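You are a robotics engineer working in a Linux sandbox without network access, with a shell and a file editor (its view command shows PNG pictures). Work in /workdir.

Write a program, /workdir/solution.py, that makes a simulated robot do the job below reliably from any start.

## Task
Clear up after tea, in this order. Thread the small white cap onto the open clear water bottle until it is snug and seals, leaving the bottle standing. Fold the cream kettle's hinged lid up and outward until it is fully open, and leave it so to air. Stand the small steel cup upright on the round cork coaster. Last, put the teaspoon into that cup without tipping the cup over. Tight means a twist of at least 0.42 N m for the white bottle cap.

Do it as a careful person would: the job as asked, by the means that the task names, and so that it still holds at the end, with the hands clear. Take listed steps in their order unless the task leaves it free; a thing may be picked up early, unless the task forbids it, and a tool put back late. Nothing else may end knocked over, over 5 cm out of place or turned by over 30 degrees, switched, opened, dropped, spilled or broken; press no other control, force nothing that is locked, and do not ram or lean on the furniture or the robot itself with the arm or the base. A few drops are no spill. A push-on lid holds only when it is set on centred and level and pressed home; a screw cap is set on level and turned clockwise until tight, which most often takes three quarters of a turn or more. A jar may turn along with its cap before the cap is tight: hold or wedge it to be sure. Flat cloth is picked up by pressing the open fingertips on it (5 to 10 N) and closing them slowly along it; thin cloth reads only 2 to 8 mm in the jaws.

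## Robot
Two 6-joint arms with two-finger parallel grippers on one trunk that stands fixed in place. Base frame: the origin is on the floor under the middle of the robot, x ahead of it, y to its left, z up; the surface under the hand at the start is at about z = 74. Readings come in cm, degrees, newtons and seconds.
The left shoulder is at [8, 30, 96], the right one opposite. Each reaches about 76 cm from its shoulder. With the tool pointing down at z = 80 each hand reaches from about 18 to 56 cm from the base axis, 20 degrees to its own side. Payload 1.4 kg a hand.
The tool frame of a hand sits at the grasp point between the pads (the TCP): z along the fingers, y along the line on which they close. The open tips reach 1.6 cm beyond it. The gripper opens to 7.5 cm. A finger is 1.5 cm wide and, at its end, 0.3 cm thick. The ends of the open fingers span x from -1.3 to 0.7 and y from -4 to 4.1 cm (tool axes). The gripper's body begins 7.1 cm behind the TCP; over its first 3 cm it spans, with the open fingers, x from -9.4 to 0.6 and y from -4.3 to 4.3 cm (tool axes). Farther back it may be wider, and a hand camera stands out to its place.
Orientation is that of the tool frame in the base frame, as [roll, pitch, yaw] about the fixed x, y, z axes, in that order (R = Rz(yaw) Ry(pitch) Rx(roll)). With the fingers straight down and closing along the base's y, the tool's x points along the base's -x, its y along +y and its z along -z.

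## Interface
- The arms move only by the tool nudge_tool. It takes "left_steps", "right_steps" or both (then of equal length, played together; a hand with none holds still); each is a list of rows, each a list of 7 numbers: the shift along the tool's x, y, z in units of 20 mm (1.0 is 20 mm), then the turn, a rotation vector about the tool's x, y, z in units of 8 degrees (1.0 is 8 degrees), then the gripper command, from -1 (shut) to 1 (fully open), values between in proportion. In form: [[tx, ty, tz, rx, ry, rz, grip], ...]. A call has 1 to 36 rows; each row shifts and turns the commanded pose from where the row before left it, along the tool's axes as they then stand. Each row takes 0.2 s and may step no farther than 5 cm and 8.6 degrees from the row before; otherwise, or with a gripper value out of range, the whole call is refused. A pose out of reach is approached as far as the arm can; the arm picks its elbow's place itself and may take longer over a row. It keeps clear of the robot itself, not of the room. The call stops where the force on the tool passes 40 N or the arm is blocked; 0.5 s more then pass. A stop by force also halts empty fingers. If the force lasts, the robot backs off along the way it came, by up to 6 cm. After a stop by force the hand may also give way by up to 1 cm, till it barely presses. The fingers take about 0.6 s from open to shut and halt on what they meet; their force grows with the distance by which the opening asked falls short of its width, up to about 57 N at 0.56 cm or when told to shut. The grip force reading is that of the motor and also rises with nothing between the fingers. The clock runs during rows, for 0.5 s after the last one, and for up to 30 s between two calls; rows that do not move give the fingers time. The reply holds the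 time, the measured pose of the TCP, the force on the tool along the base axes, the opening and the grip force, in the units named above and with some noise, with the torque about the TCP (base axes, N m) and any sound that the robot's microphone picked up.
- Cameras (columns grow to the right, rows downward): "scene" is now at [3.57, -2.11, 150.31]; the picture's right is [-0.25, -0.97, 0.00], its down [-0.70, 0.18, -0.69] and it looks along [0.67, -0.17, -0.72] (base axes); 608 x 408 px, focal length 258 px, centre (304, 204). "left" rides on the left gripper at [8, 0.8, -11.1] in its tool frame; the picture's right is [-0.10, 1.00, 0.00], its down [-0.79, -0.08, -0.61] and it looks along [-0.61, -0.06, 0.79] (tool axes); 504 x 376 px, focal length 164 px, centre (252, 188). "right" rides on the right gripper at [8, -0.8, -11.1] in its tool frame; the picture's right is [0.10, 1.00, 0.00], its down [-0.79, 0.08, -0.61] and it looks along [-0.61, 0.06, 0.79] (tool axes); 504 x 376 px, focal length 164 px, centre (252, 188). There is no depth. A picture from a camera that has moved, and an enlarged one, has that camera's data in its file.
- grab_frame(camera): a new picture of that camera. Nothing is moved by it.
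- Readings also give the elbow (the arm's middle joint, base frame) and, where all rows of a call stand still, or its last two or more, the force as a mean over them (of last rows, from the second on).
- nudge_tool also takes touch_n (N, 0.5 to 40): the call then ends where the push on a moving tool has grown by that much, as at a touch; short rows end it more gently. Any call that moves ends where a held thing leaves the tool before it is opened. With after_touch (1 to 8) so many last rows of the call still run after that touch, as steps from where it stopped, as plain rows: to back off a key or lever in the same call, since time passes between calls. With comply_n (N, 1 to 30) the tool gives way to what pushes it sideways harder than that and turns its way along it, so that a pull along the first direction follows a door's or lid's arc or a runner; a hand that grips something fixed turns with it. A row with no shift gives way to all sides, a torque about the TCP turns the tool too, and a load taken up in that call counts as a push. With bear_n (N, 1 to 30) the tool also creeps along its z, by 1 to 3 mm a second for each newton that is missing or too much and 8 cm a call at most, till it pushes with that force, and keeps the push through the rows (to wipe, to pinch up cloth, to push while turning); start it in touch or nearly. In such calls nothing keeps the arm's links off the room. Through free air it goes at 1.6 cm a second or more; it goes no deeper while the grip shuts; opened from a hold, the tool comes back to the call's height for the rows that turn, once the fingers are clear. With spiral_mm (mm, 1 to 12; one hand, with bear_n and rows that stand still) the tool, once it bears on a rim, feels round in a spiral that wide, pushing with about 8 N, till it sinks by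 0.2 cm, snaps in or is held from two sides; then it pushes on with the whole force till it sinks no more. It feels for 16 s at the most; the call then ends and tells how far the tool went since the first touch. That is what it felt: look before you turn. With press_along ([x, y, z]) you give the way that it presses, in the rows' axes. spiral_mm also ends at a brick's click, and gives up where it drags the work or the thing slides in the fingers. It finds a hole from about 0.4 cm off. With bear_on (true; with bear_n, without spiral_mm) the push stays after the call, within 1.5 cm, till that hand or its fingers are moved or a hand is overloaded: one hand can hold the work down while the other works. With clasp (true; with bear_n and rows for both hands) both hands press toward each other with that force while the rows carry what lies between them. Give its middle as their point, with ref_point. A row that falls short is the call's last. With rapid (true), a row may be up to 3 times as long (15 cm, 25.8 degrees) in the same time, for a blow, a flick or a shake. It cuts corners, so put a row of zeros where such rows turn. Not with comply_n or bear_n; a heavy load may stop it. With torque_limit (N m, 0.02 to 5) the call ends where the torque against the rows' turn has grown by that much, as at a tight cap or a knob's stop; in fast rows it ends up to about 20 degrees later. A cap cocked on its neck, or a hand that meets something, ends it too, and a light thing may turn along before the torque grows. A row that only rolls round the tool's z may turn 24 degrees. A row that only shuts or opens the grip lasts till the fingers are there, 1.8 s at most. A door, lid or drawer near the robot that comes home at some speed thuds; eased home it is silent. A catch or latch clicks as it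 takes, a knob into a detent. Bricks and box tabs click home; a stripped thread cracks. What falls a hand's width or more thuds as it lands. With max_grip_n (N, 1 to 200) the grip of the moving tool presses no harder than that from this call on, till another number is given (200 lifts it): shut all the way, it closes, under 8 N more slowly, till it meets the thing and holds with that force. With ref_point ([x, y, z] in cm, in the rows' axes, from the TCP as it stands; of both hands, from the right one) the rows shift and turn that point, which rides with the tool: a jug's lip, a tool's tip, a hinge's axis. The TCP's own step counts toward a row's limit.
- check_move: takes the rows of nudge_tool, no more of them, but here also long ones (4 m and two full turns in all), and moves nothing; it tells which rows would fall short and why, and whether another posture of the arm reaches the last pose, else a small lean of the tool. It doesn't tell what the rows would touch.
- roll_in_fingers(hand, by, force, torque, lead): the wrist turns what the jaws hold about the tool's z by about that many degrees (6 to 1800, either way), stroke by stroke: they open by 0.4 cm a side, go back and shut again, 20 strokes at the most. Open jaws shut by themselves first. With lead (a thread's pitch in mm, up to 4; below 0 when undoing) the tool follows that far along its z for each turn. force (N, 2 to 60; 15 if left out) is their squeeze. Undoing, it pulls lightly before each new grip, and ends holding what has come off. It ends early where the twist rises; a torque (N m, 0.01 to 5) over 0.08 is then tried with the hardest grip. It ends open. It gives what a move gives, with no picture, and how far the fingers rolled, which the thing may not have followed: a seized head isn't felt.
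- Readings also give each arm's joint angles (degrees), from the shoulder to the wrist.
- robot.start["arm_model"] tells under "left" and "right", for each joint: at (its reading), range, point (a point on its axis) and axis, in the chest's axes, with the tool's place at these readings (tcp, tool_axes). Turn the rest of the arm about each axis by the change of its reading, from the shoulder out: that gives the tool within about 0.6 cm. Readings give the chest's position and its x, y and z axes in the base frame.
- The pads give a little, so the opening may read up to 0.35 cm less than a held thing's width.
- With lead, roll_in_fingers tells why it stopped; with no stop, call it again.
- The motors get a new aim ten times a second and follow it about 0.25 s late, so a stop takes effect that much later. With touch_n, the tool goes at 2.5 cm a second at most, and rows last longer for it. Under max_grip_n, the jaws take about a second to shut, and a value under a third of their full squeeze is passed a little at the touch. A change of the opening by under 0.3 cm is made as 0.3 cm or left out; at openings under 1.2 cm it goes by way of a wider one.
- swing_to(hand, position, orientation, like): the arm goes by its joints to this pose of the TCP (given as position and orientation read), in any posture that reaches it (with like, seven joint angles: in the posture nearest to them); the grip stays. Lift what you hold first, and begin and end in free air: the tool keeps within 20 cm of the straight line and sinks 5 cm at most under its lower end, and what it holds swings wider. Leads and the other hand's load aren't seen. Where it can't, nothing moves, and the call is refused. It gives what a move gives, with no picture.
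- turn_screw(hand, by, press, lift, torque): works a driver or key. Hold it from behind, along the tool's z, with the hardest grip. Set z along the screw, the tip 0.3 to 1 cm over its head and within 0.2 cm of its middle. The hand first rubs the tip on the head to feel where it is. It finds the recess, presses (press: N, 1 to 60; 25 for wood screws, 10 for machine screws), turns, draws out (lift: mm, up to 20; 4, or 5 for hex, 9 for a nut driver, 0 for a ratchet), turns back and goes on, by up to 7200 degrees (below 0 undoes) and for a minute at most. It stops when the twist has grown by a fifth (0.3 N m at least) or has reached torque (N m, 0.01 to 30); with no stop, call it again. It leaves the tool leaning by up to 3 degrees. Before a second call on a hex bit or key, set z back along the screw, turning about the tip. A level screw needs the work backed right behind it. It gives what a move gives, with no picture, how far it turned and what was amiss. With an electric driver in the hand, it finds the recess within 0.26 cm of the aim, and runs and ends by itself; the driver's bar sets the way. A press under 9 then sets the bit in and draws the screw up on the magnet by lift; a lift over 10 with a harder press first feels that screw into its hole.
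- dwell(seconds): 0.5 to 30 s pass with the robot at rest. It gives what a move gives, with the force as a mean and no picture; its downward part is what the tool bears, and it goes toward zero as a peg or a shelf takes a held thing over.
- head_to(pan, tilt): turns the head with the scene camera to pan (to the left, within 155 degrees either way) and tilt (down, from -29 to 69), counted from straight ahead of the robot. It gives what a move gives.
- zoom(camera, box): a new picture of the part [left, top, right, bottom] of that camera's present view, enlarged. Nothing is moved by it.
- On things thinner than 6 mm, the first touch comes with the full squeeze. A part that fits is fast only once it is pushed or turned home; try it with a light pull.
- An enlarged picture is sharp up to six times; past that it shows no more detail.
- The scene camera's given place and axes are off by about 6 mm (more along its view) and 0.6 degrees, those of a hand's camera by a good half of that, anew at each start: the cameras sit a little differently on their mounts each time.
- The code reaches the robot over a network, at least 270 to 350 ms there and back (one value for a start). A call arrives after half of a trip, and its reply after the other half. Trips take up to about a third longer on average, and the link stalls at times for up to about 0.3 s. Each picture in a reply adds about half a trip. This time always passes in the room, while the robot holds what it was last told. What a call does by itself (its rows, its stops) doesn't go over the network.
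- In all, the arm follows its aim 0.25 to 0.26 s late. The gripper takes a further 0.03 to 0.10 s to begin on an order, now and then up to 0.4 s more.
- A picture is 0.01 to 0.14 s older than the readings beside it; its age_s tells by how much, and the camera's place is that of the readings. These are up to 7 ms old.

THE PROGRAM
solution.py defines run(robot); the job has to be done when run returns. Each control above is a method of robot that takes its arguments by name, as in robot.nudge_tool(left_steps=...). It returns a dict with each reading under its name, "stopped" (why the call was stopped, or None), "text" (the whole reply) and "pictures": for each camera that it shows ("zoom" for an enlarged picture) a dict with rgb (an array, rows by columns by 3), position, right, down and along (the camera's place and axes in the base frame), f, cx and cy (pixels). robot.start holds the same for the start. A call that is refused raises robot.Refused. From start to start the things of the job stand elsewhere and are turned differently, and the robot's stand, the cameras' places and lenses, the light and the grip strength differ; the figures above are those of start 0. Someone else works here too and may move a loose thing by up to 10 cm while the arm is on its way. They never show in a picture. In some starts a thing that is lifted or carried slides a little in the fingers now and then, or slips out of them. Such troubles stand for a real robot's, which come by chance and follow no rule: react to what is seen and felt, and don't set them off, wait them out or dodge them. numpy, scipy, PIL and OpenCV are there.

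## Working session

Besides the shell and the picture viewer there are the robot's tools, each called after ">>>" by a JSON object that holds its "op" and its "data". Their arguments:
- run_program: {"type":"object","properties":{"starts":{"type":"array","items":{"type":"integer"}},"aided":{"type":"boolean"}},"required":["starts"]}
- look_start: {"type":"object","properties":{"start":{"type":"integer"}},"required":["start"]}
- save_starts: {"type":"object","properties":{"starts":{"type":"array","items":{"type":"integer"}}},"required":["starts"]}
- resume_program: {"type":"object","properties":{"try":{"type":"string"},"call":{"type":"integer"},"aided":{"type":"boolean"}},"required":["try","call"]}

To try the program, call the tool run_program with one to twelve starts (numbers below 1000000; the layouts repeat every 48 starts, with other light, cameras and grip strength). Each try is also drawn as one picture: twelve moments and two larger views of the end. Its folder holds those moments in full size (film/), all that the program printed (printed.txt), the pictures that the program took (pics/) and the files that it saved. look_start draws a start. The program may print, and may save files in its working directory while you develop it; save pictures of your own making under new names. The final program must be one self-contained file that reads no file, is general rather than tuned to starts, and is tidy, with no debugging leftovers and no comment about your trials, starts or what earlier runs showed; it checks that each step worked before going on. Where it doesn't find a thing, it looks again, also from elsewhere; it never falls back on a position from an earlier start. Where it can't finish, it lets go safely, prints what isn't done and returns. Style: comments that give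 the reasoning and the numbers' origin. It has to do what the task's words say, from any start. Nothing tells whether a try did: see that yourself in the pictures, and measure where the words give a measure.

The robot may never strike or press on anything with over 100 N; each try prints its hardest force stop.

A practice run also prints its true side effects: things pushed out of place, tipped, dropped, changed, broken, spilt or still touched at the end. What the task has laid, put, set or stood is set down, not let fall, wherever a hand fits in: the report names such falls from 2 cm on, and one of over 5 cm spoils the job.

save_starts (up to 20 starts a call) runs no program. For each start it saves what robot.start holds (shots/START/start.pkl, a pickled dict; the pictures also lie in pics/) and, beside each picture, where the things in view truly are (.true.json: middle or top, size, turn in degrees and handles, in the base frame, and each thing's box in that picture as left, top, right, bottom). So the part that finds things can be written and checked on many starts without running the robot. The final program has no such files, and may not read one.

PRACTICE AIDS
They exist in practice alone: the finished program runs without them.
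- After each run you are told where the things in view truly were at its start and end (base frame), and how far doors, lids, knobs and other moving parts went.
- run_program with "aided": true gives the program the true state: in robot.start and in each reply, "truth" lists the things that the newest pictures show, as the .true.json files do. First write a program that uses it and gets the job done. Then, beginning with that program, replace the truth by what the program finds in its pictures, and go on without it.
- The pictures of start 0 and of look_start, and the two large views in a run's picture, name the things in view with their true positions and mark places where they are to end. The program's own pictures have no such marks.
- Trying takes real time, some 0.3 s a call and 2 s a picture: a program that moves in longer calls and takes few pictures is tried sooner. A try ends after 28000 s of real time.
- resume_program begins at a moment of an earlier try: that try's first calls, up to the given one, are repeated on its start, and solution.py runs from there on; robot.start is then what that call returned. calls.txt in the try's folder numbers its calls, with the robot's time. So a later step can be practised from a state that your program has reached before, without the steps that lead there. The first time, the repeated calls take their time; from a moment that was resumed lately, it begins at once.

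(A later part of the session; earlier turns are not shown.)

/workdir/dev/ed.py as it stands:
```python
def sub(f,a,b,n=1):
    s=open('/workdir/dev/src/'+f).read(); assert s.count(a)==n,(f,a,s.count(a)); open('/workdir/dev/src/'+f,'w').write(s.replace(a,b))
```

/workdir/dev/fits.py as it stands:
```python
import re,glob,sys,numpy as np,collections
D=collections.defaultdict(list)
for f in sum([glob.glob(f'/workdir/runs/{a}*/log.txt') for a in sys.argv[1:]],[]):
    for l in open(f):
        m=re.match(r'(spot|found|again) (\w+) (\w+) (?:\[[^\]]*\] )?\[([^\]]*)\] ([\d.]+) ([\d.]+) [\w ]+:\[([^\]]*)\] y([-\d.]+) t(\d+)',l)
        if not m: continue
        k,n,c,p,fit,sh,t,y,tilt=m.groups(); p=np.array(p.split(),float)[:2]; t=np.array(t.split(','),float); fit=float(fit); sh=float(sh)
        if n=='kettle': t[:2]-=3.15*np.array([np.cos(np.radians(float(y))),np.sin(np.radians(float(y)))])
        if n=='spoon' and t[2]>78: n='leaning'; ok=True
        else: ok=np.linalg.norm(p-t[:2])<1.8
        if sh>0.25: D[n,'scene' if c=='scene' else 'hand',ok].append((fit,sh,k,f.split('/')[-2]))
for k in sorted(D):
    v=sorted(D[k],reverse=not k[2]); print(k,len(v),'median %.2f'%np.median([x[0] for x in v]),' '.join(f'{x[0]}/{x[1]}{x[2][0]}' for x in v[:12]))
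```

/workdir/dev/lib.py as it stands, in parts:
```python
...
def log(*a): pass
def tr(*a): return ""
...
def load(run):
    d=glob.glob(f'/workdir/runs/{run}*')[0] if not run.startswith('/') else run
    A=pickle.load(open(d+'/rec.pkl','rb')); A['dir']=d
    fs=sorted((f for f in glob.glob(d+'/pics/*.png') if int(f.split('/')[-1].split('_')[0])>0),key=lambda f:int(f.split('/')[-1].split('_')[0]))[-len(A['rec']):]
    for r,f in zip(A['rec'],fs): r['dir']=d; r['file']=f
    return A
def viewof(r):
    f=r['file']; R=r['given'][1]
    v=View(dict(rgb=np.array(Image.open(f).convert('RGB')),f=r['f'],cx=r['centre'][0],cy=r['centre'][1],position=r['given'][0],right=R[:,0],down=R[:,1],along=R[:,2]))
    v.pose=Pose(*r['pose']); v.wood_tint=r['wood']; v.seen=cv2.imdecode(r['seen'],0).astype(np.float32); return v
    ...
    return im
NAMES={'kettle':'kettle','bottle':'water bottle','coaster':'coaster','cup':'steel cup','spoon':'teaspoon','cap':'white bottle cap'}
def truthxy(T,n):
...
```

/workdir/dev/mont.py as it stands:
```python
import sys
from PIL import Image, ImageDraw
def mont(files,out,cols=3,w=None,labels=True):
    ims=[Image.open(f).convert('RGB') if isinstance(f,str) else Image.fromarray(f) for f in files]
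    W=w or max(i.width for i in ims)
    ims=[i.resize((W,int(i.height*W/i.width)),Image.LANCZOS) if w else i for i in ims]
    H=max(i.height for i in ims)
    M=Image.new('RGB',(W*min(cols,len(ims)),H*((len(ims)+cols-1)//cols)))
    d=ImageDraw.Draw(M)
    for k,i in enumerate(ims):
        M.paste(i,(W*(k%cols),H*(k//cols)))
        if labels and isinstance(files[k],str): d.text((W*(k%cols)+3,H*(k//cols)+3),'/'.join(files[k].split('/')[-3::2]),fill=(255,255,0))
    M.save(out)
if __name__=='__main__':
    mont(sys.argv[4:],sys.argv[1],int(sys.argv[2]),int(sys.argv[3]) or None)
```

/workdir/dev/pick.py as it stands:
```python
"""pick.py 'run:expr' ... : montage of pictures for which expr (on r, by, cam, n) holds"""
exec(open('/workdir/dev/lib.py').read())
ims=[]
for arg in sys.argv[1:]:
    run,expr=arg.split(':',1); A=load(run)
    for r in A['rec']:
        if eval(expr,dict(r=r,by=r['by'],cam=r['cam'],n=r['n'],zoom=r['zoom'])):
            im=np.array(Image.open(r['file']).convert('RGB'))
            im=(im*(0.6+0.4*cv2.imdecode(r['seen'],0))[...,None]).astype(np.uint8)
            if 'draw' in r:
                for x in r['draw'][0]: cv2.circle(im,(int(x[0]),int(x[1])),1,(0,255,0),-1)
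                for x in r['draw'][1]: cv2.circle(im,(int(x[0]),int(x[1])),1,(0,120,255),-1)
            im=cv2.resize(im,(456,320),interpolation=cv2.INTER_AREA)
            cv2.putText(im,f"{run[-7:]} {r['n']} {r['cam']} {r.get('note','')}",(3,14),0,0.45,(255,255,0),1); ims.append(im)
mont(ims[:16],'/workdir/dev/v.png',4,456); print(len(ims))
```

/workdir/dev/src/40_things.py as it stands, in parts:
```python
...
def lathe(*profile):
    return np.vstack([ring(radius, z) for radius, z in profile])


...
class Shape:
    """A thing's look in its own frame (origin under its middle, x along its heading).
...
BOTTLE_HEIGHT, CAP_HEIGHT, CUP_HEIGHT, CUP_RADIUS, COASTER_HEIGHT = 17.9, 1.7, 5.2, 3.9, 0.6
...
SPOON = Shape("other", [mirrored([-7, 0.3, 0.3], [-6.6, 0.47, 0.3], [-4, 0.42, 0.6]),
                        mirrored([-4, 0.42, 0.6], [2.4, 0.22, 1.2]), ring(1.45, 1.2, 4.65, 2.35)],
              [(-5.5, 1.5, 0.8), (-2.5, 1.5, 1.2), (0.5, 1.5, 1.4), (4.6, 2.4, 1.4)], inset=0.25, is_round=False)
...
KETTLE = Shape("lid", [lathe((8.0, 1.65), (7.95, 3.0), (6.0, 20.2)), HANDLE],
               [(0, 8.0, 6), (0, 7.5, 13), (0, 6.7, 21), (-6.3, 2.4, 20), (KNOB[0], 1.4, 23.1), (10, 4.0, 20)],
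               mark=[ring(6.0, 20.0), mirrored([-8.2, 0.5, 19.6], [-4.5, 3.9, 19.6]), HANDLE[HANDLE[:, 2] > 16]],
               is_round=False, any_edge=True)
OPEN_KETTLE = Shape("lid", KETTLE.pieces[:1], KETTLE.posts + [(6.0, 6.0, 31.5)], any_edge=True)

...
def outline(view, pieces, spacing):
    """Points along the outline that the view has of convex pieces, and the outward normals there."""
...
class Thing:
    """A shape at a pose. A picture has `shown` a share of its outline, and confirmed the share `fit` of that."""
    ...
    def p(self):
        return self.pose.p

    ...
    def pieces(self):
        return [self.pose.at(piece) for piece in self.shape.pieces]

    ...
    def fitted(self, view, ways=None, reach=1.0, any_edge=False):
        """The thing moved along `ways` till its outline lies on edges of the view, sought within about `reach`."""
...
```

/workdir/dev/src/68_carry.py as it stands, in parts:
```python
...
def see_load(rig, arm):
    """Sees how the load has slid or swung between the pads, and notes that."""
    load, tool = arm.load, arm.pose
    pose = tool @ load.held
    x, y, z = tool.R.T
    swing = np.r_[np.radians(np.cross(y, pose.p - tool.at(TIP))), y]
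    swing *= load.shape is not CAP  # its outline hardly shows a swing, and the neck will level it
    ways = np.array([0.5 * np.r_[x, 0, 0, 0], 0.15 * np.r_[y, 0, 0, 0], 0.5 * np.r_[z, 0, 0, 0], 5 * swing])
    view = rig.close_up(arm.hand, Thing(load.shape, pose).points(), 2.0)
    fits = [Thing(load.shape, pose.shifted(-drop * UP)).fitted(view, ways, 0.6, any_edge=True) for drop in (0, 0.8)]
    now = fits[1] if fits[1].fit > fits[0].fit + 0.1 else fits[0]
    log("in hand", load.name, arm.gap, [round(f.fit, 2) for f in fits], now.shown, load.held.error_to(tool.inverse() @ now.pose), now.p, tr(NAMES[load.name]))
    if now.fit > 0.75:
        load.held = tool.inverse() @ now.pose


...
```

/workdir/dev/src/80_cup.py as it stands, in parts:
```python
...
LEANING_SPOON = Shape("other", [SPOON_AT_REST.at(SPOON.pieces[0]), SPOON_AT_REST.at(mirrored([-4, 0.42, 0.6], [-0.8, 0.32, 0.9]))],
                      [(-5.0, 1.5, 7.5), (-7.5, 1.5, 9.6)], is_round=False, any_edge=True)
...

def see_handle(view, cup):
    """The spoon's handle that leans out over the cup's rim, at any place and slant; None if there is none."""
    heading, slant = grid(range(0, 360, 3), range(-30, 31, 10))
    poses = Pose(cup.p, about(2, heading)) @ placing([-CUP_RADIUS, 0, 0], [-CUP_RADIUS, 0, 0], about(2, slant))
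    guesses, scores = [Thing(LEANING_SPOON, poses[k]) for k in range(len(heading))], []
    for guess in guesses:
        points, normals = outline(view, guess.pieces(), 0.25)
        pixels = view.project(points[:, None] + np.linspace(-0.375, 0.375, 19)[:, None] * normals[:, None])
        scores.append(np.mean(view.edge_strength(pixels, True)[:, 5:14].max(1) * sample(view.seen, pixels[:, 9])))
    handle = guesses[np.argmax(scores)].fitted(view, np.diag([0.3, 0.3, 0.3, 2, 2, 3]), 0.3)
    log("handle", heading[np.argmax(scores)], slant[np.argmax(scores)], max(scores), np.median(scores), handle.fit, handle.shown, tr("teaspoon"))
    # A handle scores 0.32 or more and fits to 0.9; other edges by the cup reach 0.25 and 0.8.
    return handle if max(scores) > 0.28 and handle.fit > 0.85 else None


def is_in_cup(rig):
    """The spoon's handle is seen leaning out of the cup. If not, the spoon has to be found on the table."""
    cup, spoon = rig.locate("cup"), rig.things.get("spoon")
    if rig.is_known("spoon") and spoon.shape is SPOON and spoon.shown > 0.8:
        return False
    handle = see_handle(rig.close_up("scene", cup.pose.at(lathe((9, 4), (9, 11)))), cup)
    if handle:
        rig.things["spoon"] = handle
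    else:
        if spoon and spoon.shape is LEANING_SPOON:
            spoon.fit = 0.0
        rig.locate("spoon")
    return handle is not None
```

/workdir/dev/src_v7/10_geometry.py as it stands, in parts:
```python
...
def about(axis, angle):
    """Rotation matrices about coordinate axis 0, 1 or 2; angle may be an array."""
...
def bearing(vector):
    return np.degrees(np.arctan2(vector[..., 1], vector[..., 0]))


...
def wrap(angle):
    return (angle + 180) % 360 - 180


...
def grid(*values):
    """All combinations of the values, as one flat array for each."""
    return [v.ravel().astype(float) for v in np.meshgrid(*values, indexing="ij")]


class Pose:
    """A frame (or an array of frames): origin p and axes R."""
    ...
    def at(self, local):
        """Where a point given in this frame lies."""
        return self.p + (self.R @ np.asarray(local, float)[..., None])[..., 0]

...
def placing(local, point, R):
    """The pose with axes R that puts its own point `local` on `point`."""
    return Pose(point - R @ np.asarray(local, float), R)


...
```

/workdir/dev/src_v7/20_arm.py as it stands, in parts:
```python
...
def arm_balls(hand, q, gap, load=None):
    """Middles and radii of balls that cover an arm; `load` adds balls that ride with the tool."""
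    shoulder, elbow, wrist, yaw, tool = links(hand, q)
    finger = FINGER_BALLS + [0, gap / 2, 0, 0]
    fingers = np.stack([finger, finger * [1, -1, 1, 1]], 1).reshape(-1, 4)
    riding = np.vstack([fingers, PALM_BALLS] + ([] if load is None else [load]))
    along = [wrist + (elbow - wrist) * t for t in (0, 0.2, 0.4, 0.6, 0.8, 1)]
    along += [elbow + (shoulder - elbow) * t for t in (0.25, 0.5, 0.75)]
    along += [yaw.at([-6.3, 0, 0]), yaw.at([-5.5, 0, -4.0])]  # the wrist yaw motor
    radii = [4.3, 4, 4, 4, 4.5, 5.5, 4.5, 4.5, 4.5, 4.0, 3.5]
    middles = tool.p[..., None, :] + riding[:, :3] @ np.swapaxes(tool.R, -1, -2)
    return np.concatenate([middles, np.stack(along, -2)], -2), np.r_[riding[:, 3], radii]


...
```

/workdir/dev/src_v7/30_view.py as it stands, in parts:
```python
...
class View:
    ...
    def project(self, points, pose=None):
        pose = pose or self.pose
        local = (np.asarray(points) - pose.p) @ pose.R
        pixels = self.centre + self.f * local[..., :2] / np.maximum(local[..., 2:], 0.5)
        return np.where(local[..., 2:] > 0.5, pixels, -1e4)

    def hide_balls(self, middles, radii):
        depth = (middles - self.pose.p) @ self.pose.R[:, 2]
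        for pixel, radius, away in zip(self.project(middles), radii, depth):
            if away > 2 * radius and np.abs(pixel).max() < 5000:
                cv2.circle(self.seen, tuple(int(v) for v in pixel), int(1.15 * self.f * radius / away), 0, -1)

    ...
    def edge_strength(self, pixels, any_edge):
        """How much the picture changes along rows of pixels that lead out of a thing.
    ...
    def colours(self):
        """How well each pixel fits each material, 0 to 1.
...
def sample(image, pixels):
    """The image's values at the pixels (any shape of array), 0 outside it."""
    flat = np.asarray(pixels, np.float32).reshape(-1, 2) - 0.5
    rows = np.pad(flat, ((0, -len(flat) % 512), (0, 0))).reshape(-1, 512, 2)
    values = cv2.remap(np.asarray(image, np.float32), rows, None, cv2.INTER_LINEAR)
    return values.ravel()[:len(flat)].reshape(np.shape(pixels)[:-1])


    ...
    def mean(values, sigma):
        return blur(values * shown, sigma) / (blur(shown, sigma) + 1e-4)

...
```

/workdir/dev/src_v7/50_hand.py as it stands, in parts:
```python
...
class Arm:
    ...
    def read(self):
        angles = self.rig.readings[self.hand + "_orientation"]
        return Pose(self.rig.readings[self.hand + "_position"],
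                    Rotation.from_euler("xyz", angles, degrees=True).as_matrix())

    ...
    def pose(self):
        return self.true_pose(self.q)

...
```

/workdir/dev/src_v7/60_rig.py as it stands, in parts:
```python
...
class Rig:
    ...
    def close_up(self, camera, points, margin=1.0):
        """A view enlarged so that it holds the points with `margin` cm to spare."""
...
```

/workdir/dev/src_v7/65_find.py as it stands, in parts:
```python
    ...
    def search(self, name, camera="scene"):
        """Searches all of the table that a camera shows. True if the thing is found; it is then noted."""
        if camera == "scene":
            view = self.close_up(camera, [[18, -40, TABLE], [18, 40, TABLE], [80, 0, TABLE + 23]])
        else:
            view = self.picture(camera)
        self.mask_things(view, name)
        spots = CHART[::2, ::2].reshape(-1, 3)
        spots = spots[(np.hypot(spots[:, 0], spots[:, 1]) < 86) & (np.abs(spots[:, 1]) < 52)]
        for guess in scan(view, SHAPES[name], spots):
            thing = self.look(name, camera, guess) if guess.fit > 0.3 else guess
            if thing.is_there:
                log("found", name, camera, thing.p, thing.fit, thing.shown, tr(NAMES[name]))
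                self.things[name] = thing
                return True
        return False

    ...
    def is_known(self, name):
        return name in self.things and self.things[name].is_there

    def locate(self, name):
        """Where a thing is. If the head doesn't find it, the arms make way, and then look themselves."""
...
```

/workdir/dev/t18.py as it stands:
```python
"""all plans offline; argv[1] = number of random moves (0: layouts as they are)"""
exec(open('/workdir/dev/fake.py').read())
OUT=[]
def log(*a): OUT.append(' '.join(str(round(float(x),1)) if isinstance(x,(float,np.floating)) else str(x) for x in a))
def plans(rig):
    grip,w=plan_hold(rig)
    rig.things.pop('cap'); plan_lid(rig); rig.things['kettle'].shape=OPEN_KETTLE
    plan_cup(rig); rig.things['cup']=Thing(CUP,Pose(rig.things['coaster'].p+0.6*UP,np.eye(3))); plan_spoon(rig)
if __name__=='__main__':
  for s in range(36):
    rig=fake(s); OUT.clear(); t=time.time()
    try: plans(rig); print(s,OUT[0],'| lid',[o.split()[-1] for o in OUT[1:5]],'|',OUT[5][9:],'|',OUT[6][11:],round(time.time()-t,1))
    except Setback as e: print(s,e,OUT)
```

View /workdir/dev/v.png

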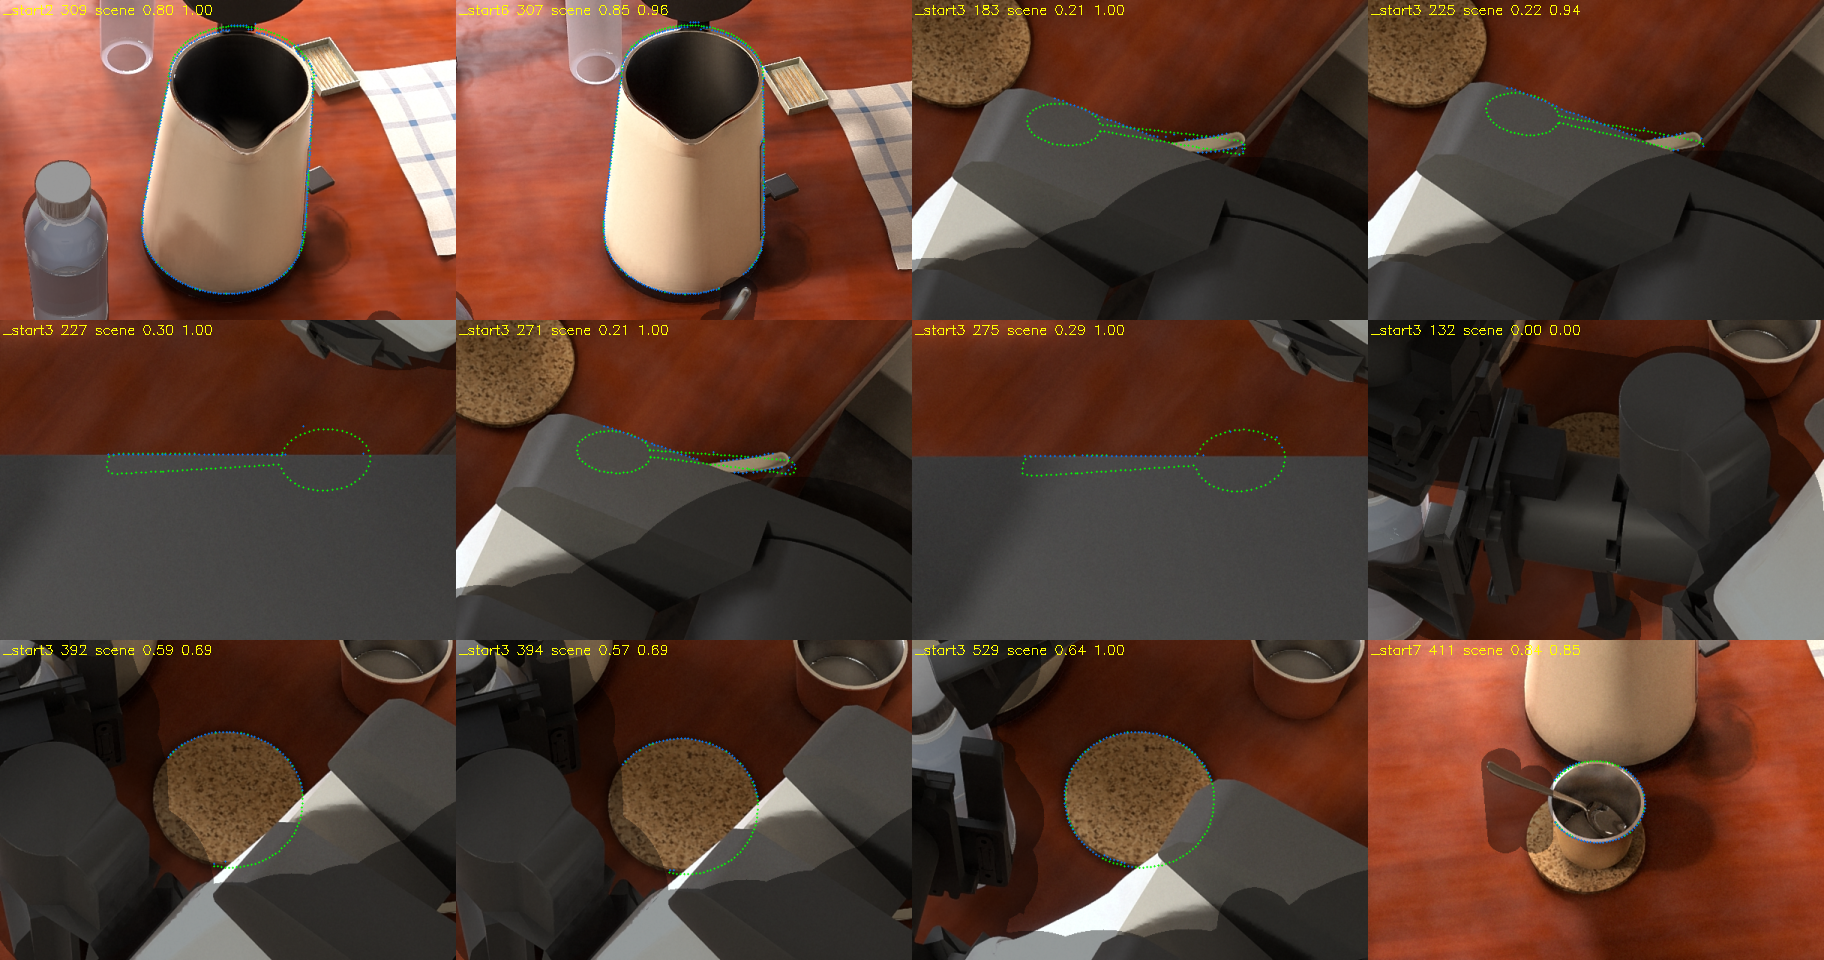

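```bash
cd /workdir; python3 dev/pick.py "027_start3:'search' in by[:3] and 'look' not in by and n in (184,226,393,530)" "031_start0:'search' in by[:3] and 'look' not in by and n>290 and n<300" "031_start7:'search' in by[:3] and 'look' not in by and n>50 and cam=='scene' and n<400"; python3 - <<'E'
exec(open('/workdir/dev/lib.py').read())
V=[]
for d in sorted(glob.glob('/workdir/runs/031*')+glob.glob('/workdir/runs/030*')):
    A=load(d); rs=[r for r in A['rec'] if r.get('name')=='kettle' and r['truth']['kettle lid']['centre'][2]>99 and r['note'].endswith('1.00')]
    r=rs[-1]; V.append((viewof(r),Pose(*r['guess'])))
for rad,z,dx in ((6,20.2,0),(6,19.6,0),(5.9,19.6,0),(6,19.2,0),(6.1,19.2,0),(6.1,18.8,0),(6.2,18.5,0)):
    S=Shape("lid",[lathe((8.0, 1.65), (7.95, 3.0), (rad, z))],KETTLE.posts,any_edge=True)
    f=[Thing(S,p).fitted(v) for v,p in V]
    print(rad,z,np.array([t.fit for t in f]),np.mean([t.p-p.p for t,(v,p) in zip(f,V)],0))
E
```

```text
4
6 20.2 [0.82 0.67 0.82 0.69 0.78 0.7  0.77 0.71 0.8  0.86 0.8  0.69] [ 0.1  -0.01  0.  ]
6 19.6 [0.86 0.79 0.95 0.77 0.9  0.94 0.92 0.76 0.94 0.91 0.94 0.89] [ 0.1  -0.01  0.  ]
5.9 19.6 [0.78 0.75 0.9  0.78 0.86 0.81 0.87 0.73 0.83 0.86 0.79 0.9 ] [ 0.1 -0.   0. ]
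6 19.2 [0.92 0.85 0.92 0.89 0.9  0.88 0.91 0.84 0.92 0.82 0.94 0.86] [ 0.1  -0.01  0.  ]
6.1 19.2 [0.93 0.82 0.9  0.8  0.9  0.8  0.9  0.83 0.91 0.85 0.93 0.8 ] [ 0.09 -0.01  0.  ]
6.1 18.8 [0.82 0.74 0.84 0.75 0.81 0.81 0.84 0.73 0.84 0.8  0.82 0.78] [ 0.1  -0.01  0.  ]
6.2 18.5 [0.82 0.71 0.8  0.7  0.79 0.74 0.78 0.72 0.82 0.79 0.82 0.71] [ 0.1  -0.01  0.  ]
```

View /workdir/dev/v.png

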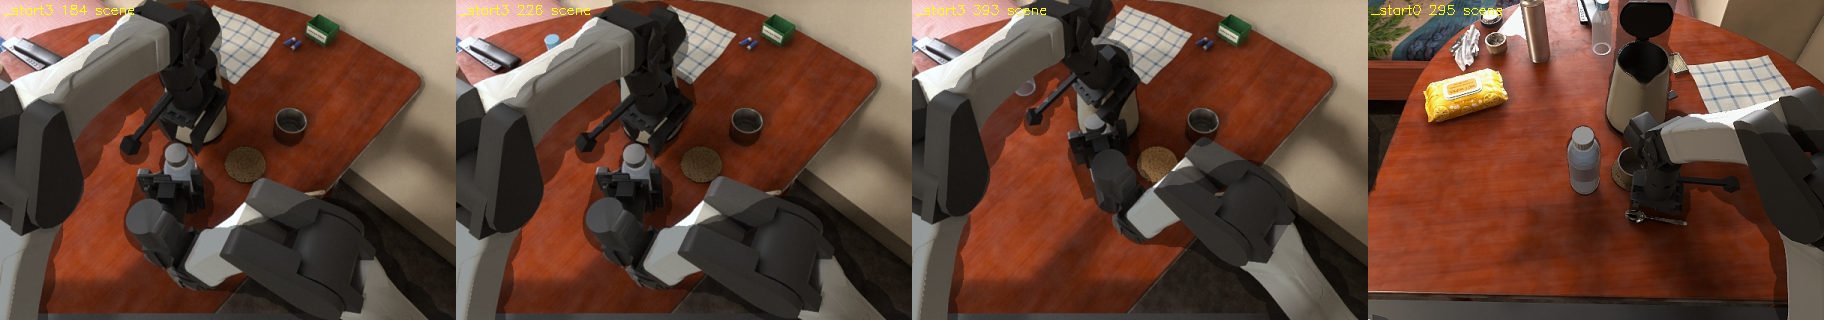

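```bash
cd /workdir; cat > dev/t35.py <<'E'
exec(open('/workdir/dev/lib.py').read())
def strength(view,t):
    points, normals = outline(view, t.pieces(), 0.25)
    pixels = view.project(points[:, None] + np.linspace(-0.375, 0.375, 19)[:, None] * normals[:, None])
    return np.mean(view.edge_strength(pixels, True)[:, 5:14].max(1) * sample(view.seen, pixels[:, 9]))
for d in sorted(sum([glob.glob(f'/workdir/runs/{a}*') for a in sys.argv[1:]],[])):
    A=load(d); cup=None; done=0
    for r in A['rec']:
        if r.get('name')=='cup' and r['fit']>0.6: cup=r['thing'][0]
        if 'is_in_cup' in r['by'][:3] and 'close_up'==r['by'][0] and done<2:
            done+=1; view=viewof(r); t0=time.time()
            heading, slant = grid(range(0, 360, 3), range(-30, 31, 10))
            poses = Pose(cup, about(2, heading)) @ placing([-CUP_RADIUS, 0, 0], [-CUP_RADIUS, 0, 0], about(2, slant))
            G=[Thing(LEANING_SPOON, poses[k]) for k in range(len(heading))]
            S=np.array([strength(view,g) for g in G]); out=[]
            for _ in range(6):
                k=S.argmax(); h=G[k].fitted(view, np.diag([0.4, 0.4, 0.3, 3, 3, 5]), 0.4)
                p,n=outline(view,h.pieces(),0.25); w=sample(view.colours['wood'],view.project(p-0.25*n)).mean()
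                out.append(f"{heading[k]:.0f}/{slant[k]:.0f} s{S[k]:.2f}>{strength(view,h):.2f} f{h.fit:.2f} w{w:.2f}")
                S[np.abs(wrap(heading-heading[k]))<20]=0
            print(d[-11:],r['truth']['teaspoon']['yaw']%360,' | '.join(out),round(time.time()-t0,1))
E
python3 dev/t35.py 031
```

```text
/031_start0 158.0 165/-10 s0.29>0.29 f0.94 w0.00 | 33/-30 s0.24>0.22 f0.72 w0.31 | 204/30 s0.21>0.20 f0.31 w0.54 | 144/-20 s0.21>0.21 f0.38 w0.81 | 0/30 s0.21>0.21 f0.53 w0.13 | 333/-30 s0.20>0.20 f0.50 w0.03 0.5
/031_start1 268.0 264/10 s0.36>0.36 f0.86 w0.00 | 285/-30 s0.27>0.30 f0.58 w0.34 | 18/30 s0.24>0.23 f0.56 w0.09 | 51/-30 s0.22>0.22 f0.63 w0.07 | 327/30 s0.20>0.19 f0.43 w0.08 | 78/-30 s0.20>0.19 f0.68 w0.74 0.6
/031_start2 104.0 105/0 s0.37>0.36 f0.95 w0.00 | 24/-30 s0.21>0.22 f0.54 w0.14 | 351/30 s0.20>0.21 f0.42 w0.12 | 84/30 s0.20>0.19 f0.25 w0.96 | 324/-30 s0.19>0.19 f0.50 w0.05 | 294/30 s0.19>0.18 f0.57 w0.07 0.5
/031_start6 135.0 129/10 s0.34>0.34 f0.95 w0.00 | 150/-30 s0.23>0.25 f0.37 w0.51 | 9/30 s0.21>0.22 f0.58 w0.20 | 42/-30 s0.21>0.21 f0.57 w0.24 | 339/-30 s0.20>0.21 f0.54 w0.01 | 309/30 s0.20>0.19 f0.57 w0.00 0.5
/031_start7 269.0 126/-30 s0.29>0.29 f0.72 w1.00 | 270/-10 s0.27>0.27 f0.80 w0.00 | 105/20 s0.26>0.26 f0.69 w0.87 | 216/30 s0.26>0.26 f0.44 w0.76 | 9/20 s0.25>0.24 f0.62 w0.49 | 45/-30 s0.24>0.24 f0.60 w0.70 0.5
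/031_start7 269.0 126/-30 s0.29>0.29 f0.81 w0.90 | 270/-10 s0.27>0.27 f0.80 w0.01 | 216/30 s0.26>0.26 f0.54 w0.79 | 99/30 s0.26>0.25 f0.82 w0.97 | 9/20 s0.24>0.24 f0.59 w0.45 | 39/-30 s0.23>0.22 f0.56 w0.45 0.6
/031_start8 89.0 87/0 s0.35>0.36 f0.96 w0.00 | 339/-30 s0.22>0.22 f0.51 w0.05 | 66/30 s0.22>0.22 f0.41 w0.85 | 312/30 s0.21>0.21 f0.57 w0.03 | 24/-30 s0.21>0.21 f0.38 w0.14 | 189/-30 s0.19>0.19 f0.48 w0.69 0.5
```

```bash
cd /workdir; cat > dev/t35.py <<'E'
exec(open('/workdir/dev/lib.py').read())
for d in sorted(sum([glob.glob(f'/workdir/runs/{a}*') for a in sys.argv[1:]],[])):
    A=load(d); cup=None; done=0
    for r in A['rec']:
        if r.get('name')=='cup' and r['fit']>0.6: cup=r['thing'][0]
        if 'is_in_cup' in r['by'][:3] and 'close_up'==r['by'][0] and done<2:
            done+=1; view=viewof(r); t0=time.time(); res=[]
            for heading in range(0,360,8):
                h=Thing(LEANING_SPOON,Pose(cup,about(2,heading))).fitted(view, np.diag([0.8, 0.8, 0.3, 3, 3, 10]), 0.6)
                p,n=outline(view,h.pieces(),0.25); w=sample(view.colours['wood'],view.project(p-0.25*n)).mean()
                res.append((h.fit*(1-w),heading,h.fit,w,bearing(h.pose.R[:,0])%360,np.linalg.norm(h.p-cup)))
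            res.sort(reverse=True); T=r['truth']['teaspoon']['yaw']%360
            f=lambda x:f"{x[1]}>{x[4]:.0f} f{x[2]:.2f} w{x[3]:.2f} d{x[5]:.1f}"
            print(d[-11:],T,' | '.join(f(x) for x in res[:2]),'   NEG',' | '.join([f(x) for x in res if abs(wrap(x[1]-T))>30][:3]),round(time.time()-t0,1))
E
python3 dev/t35.py 031
```

```text
/031_start0 158.0 160>157 f0.94 w0.00 d0.6 | 8>9 f0.57 w0.24 d0.5    NEG 8>9 f0.57 w0.24 d0.5 | 352>352 f0.48 w0.12 d0.3 | 320>319 f0.53 w0.24 d0.5 0.3
/031_start1 268.0 272>271 f0.96 w0.00 d0.3 | 264>270 f0.94 w0.00 d0.2    NEG 40>42 f0.69 w0.18 d0.4 | 24>25 f0.62 w0.10 d0.3 | 352>352 f0.52 w0.00 d0.5 0.3
/031_start2 104.0 112>103 f0.96 w0.00 d0.4 | 104>102 f0.96 w0.00 d0.4    NEG 312>312 f0.55 w0.09 d0.4 | 8>8 f0.53 w0.08 d0.3 | 344>345 f0.44 w0.06 d0.4 0.2
/031_start6 135.0 136>134 f0.95 w0.00 d0.0 | 128>134 f0.95 w0.00 d0.1    NEG 328>324 f0.56 w0.19 d0.3 | 336>336 f0.43 w0.00 d0.2 | 8>12 f0.43 w0.13 d0.4 0.2
/031_start7 269.0 264>268 f0.96 w0.00 d0.3 | 328>326 f0.56 w0.00 d0.3    NEG 328>326 f0.56 w0.00 d0.3 | 336>337 f0.46 w0.00 d0.3 | 320>320 f0.44 w0.11 d0.3 0.3
/031_start7 269.0 264>268 f0.96 w0.00 d0.3 | 336>337 f0.46 w0.02 d0.4    NEG 336>337 f0.46 w0.02 d0.4 | 320>319 f0.50 w0.12 d0.3 | 328>326 f0.44 w0.00 d0.4 0.3
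/031_start8 89.0 88>87 f0.96 w0.00 d0.1 | 80>86 f0.96 w0.00 d0.1    NEG 312>313 f0.76 w0.02 d0.6 | 336>335 f0.57 w0.10 d0.4 | 320>320 f0.53 w0.03 d0.4 0.2
```

```bash
cd /workdir; python3 - <<'E'
exec(open('dev/ed.py').read())
s=open('dev/src/80_cup.py').read()
i=s.index('def see_handle')
s=s[:i]+'''def see_handle(rig, cup):
    """The spoon's handle where it leans out over the cup's rim, on whichever side; None if there is none."""
    view = rig.close_up("scene", cup.pose.at(lathe((9, 4), (9, 11))))

    def score(handle):
        points, normals = outline(view, handle.pieces(), 0.25)
        return handle.fit * sample(view.colours["other"], view.project(points - 0.25 * normals)).mean()

    handle = max((Thing(LEANING_SPOON, Pose(cup.p, about(2, heading))).fitted(view, np.diag([0.8, 0.8, 0.3, 3, 3, 10]), 0.6)
                  for heading in range(0, 360, 5)), key=score)
    log("handle", bearing(handle.pose.R[:, 0]), score(handle), handle.shown, tr("teaspoon"))
    return handle if score(handle) > 0.83 else None  # a handle scores about 0.95, other edges up to 0.75


def is_in_cup(rig):
    """The spoon's handle is seen leaning out of the cup. If not, the spoon has to be found on the table."""
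    cup, spoon = rig.locate("cup"), rig.things.get("spoon")
    if rig.is_known("spoon") and spoon.shape is SPOON and spoon.shown > 0.8:
        return False
    handle = see_handle(rig, cup)
    if handle:
        rig.things["spoon"] = handle
        return True
    if spoon and spoon.shape is LEANING_SPOON:
        del rig.things["spoon"]
    rig.locate("spoon")
    return False
'''
open('dev/src/80_cup.py','w').write(s)
sub('40_things.py','Shape("lid", KETTLE.pieces[:1], KETTLE.posts','Shape("lid", [lathe((8.0, 1.65), (7.95, 3.0), (6.0, 19.4))], KETTLE.posts')
sub('65_find.py','''            if thing.is_there:
                log("found"''','''            # A find takes more proof than a thing in its old place; the spoon's handle alone looks like any strip.
            if thing.fit > 0.7 and thing.shown > (0.8 if name == "spoon" else 0.25):
                log("found"''')
sub('20_arm.py','''    along += [yaw.at([-6.3, 0, 0]), yaw.at([-5.5, 0, -4.0])]  # the wrist yaw motor
    radii = [4.3, 4, 4, 4, 4.5, 5.5, 4.5, 4.5, 4.5, 4.0, 3.5]
''','''    along += [yaw.at([-6.3, 0, 0]), yaw.at([-5.5, 0, -4.0])]  # the wrist yaw motor
    along += [wrist - 16 * (about(2, q[..., 0]) @ about(1, q[..., 1] + q[..., 2]))[..., 2]]  # the forearm's crook
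    radii = [4.3, 4, 4, 4, 4.5, 5.5, 4.5, 4.5, 4.5, 4.0, 3.5, 5.0]
''')
E
cat > dev/t36.py <<'E'
exec(open('/workdir/dev/lib.py').read())
ims=[]
for run,ns in (('027_start3',(184,393)),('031_start0',(295,))):
    A=load(run)
    for r in A['rec']:
        if r['n'] in ns:
            v=viewof(r); v.seen[:]=1
            for h,(p,R,gap,q) in r['arms'].items():
                v.hide_balls(*arm_balls(h,q+A['errors'][h][:6],gap))
            ims.append((v.rgb*(0.6+0.4*v.seen)[...,None]*1.4).clip(0,255).astype(np.uint8))
mont(ims,'/workdir/dev/v.png',3,608)
E
python3 dev/t36.py; grep -n "^seat\|^in hand cap\|^held bottle\|^again cap" runs/031_start7/log.txt | cut -c1-220; sed -n '/^seat 0.2/,/SETBACK/p' runs/031_start7/log.txt | head -12 | cut -c1-200
```

```text
46:held bottle [47.45 18.93 74.  ] [47.46 18.89 91.9 ] 0.77 0.32 water bottle:[47.9, 19.0, 83.0] y147.0 t0
49:again cap left [58.82 20.89 74.  ] [58.74 20.97 74.  ] 1.0 1.0 white bottle cap:[59.2, 21.0, 74.8] y-180.0 t0
54:again cap left [58.74 20.97 74.  ] [58.94 21.05 74.  ] 1.0 1.0 white bottle cap:[59.2, 21.0, 74.8] y-180.0 t0
58:in hand cap 4.16 [np.float64(1.0), np.float64(1.0)] 0.68 [ 0.01  0.14 -0.06 -0.    0.   -0.  ] [58.88 21.26 77.  ] white bottle cap:[59.2, 21.1, 77.7] y180.0 t0
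60:in hand cap 4.16 [np.float64(0.95), np.float64(0.95)] 0.66 [ 0.01  0.02 -0.01 -0.    0.   -0.  ] [47.29 19.01 93.79] white bottle cap:[47.7, 18.9, 94.6] y-125.0 t0
64:seat 0.2 [ 0.2  -0.13 -0.06]
67:seat 0.4 [ 0.42  0.17 -0.01]
70:seat 0.6 [0.53 0.28 0.08]
73:seat None [0.97 0.27 0.06]
83:in hand cap 4.16 [np.float64(1.0), np.float64(1.0)] 0.68 [-0.  0.  0. -0. -0.  0.] [58.88 21.08 76.84] white bottle cap:[59.1, 21.0, 77.6] y180.0 t1
115:held bottle [47.42 18.9  74.  ] [47.65 19.08 91.9 ] 0.76 0.28 water bottle:[48.1, 19.1, 83.0] y153.0 t1
120:again cap left [59.12 20.99 74.  ] [59.08 21.01 74.  ] 1.0 1.0 white bottle cap:[59.5, 21.1, 74.8] y-180.0 t0
123:again cap left [59.08 21.01 74.  ] [59.02 21.03 74.  ] 1.0 1.0 white bottle cap:[59.5, 21.1, 74.8] y-180.0 t0
131:in hand cap 4.18 [np.float64(1.0), np.float64(1.0)] 0.61 [-0.06  0.03 -0.02 -0.    0.   -0.  ] [58.96 21.2  76.73] white bottle cap:[59.3, 21.1, 77.5] y-180.0 t1
133:in hand cap 4.18 [np.float64(0.76), np.float64(0.79)] 0.61 [ 0.02  0.02 -0.01  0.    0.    0.  ] [47.42 18.85 93.62] white bottle cap:[47.9, 18.8, 94.4] y-130.0 t0
137:seat 0.2 [ 0.1   0.08 -0.09]
140:seat 0.4 [ 0.32  0.24 -0.93]
seat 0.2 [ 0.2  -0.13 -0.06]
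  #91 154.5 l n=36 [47.56 18.88 93.9 ] F [-3.1, 1.4, 3.1] T [-0.06, 0.09, -0.07] g 4.16 40.5  
  #92 155.5 l n=1 [47.56 18.88 93.91] F [2.0, -0.4, 5.4] T [-0.03, 0.14, -0.09] g 4.16 40.8  
seat 0.4 [ 0.42  0.17 -0.01]
  #93 163.6 l n=36 [47.68 19.   93.97] F [0.5, -0.4, 3.2] T [-0.01, 0.02, -0.08] g 4.16 40.6  
  #94 164.6 l n=1 [47.65 18.99 94.  ] F [4.9, -0.7, 3.6] T [-0.03, 0.1, -0.1] g 4.16 40.2  
seat 0.6 [0.53 0.28 0.08]
  #95 172.7 l n=36 [48.04 18.99 93.98] F [6.1, -2.2, 3.9] T [-0.05, 0.01, -0.11] g 4.16 40.3  
  #96 173.7 l n=1 [48.06 19.01 93.98] F [2.8, -0.9, 3.4] T [0.01, -0.02, -0.07] g 4.16 40.2  
seat None [0.97 0.27 0.06]
  #97 174.9 l n=2 [48.1  19.03 96.29] F [-8.1, 3.5, -2.8] T [-0.03, -0.06, 0.01] g 4.16 40.6  
SETBACK the cap doesn't go over the neck
```

View /workdir/dev/v.png

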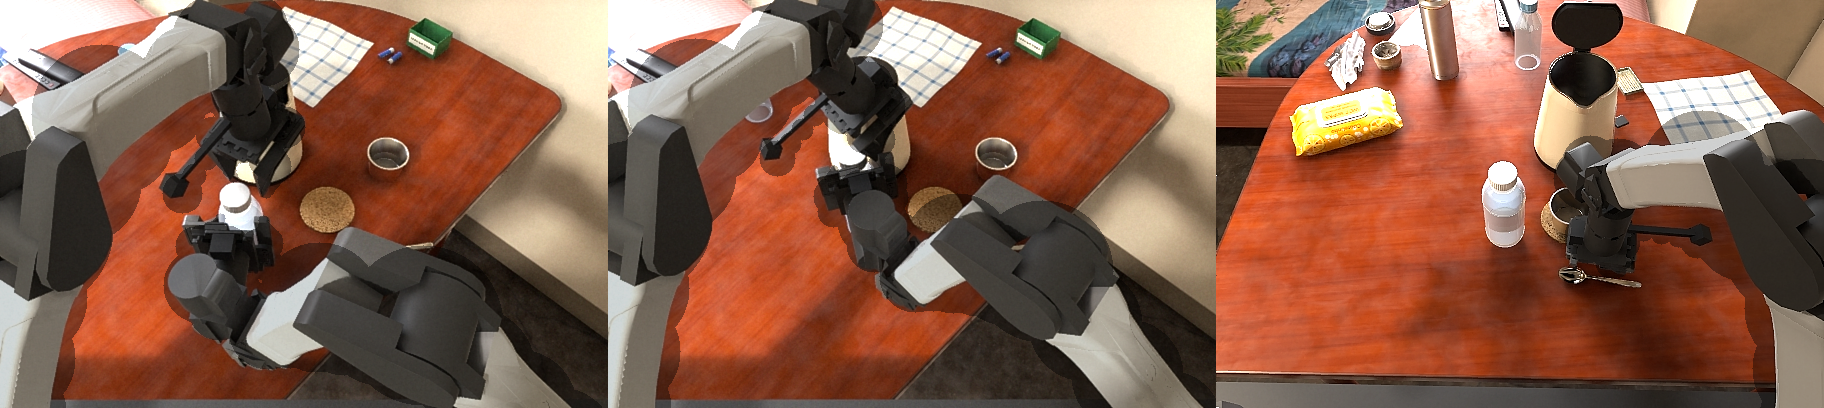

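```bash
cd /workdir; sed -i 's/along += \[wrist - 16 \*/along += [wrist - 18.5 */; s/4.0, 3.5, 5.0\]/4.0, 3.5, 5.5]/' dev/src/20_arm.py; dev/build.sh; python3 dev/t18.py | awk '{printf "%s:%s ", $1, ($2=="hold"? $7 : $0)}'
```

```text
1774 solution.py
0:-0.7 1:-1.1 2:-0.3 3:-0.8 4:-1.1 5:-1.2 6:-0.9 7:-0.9 8:0.7 9:-1.0 10:0.2 11:-1.1 12:0.3 13:-0.9 14:-1.1 15:0.3 16:-1.1 17:-1.1 18:1.0 19:-0.8 20:-0.3 21:-1.0 22:-0.6 23:0.1 24:-0.9 25:0.6 26:-1.0 27:0.4 28:-1.1 29:-1.1 30:-0.4 31:-0.9 32:0.2 33:-1.1 34:-0.1 35:-1.1 
```

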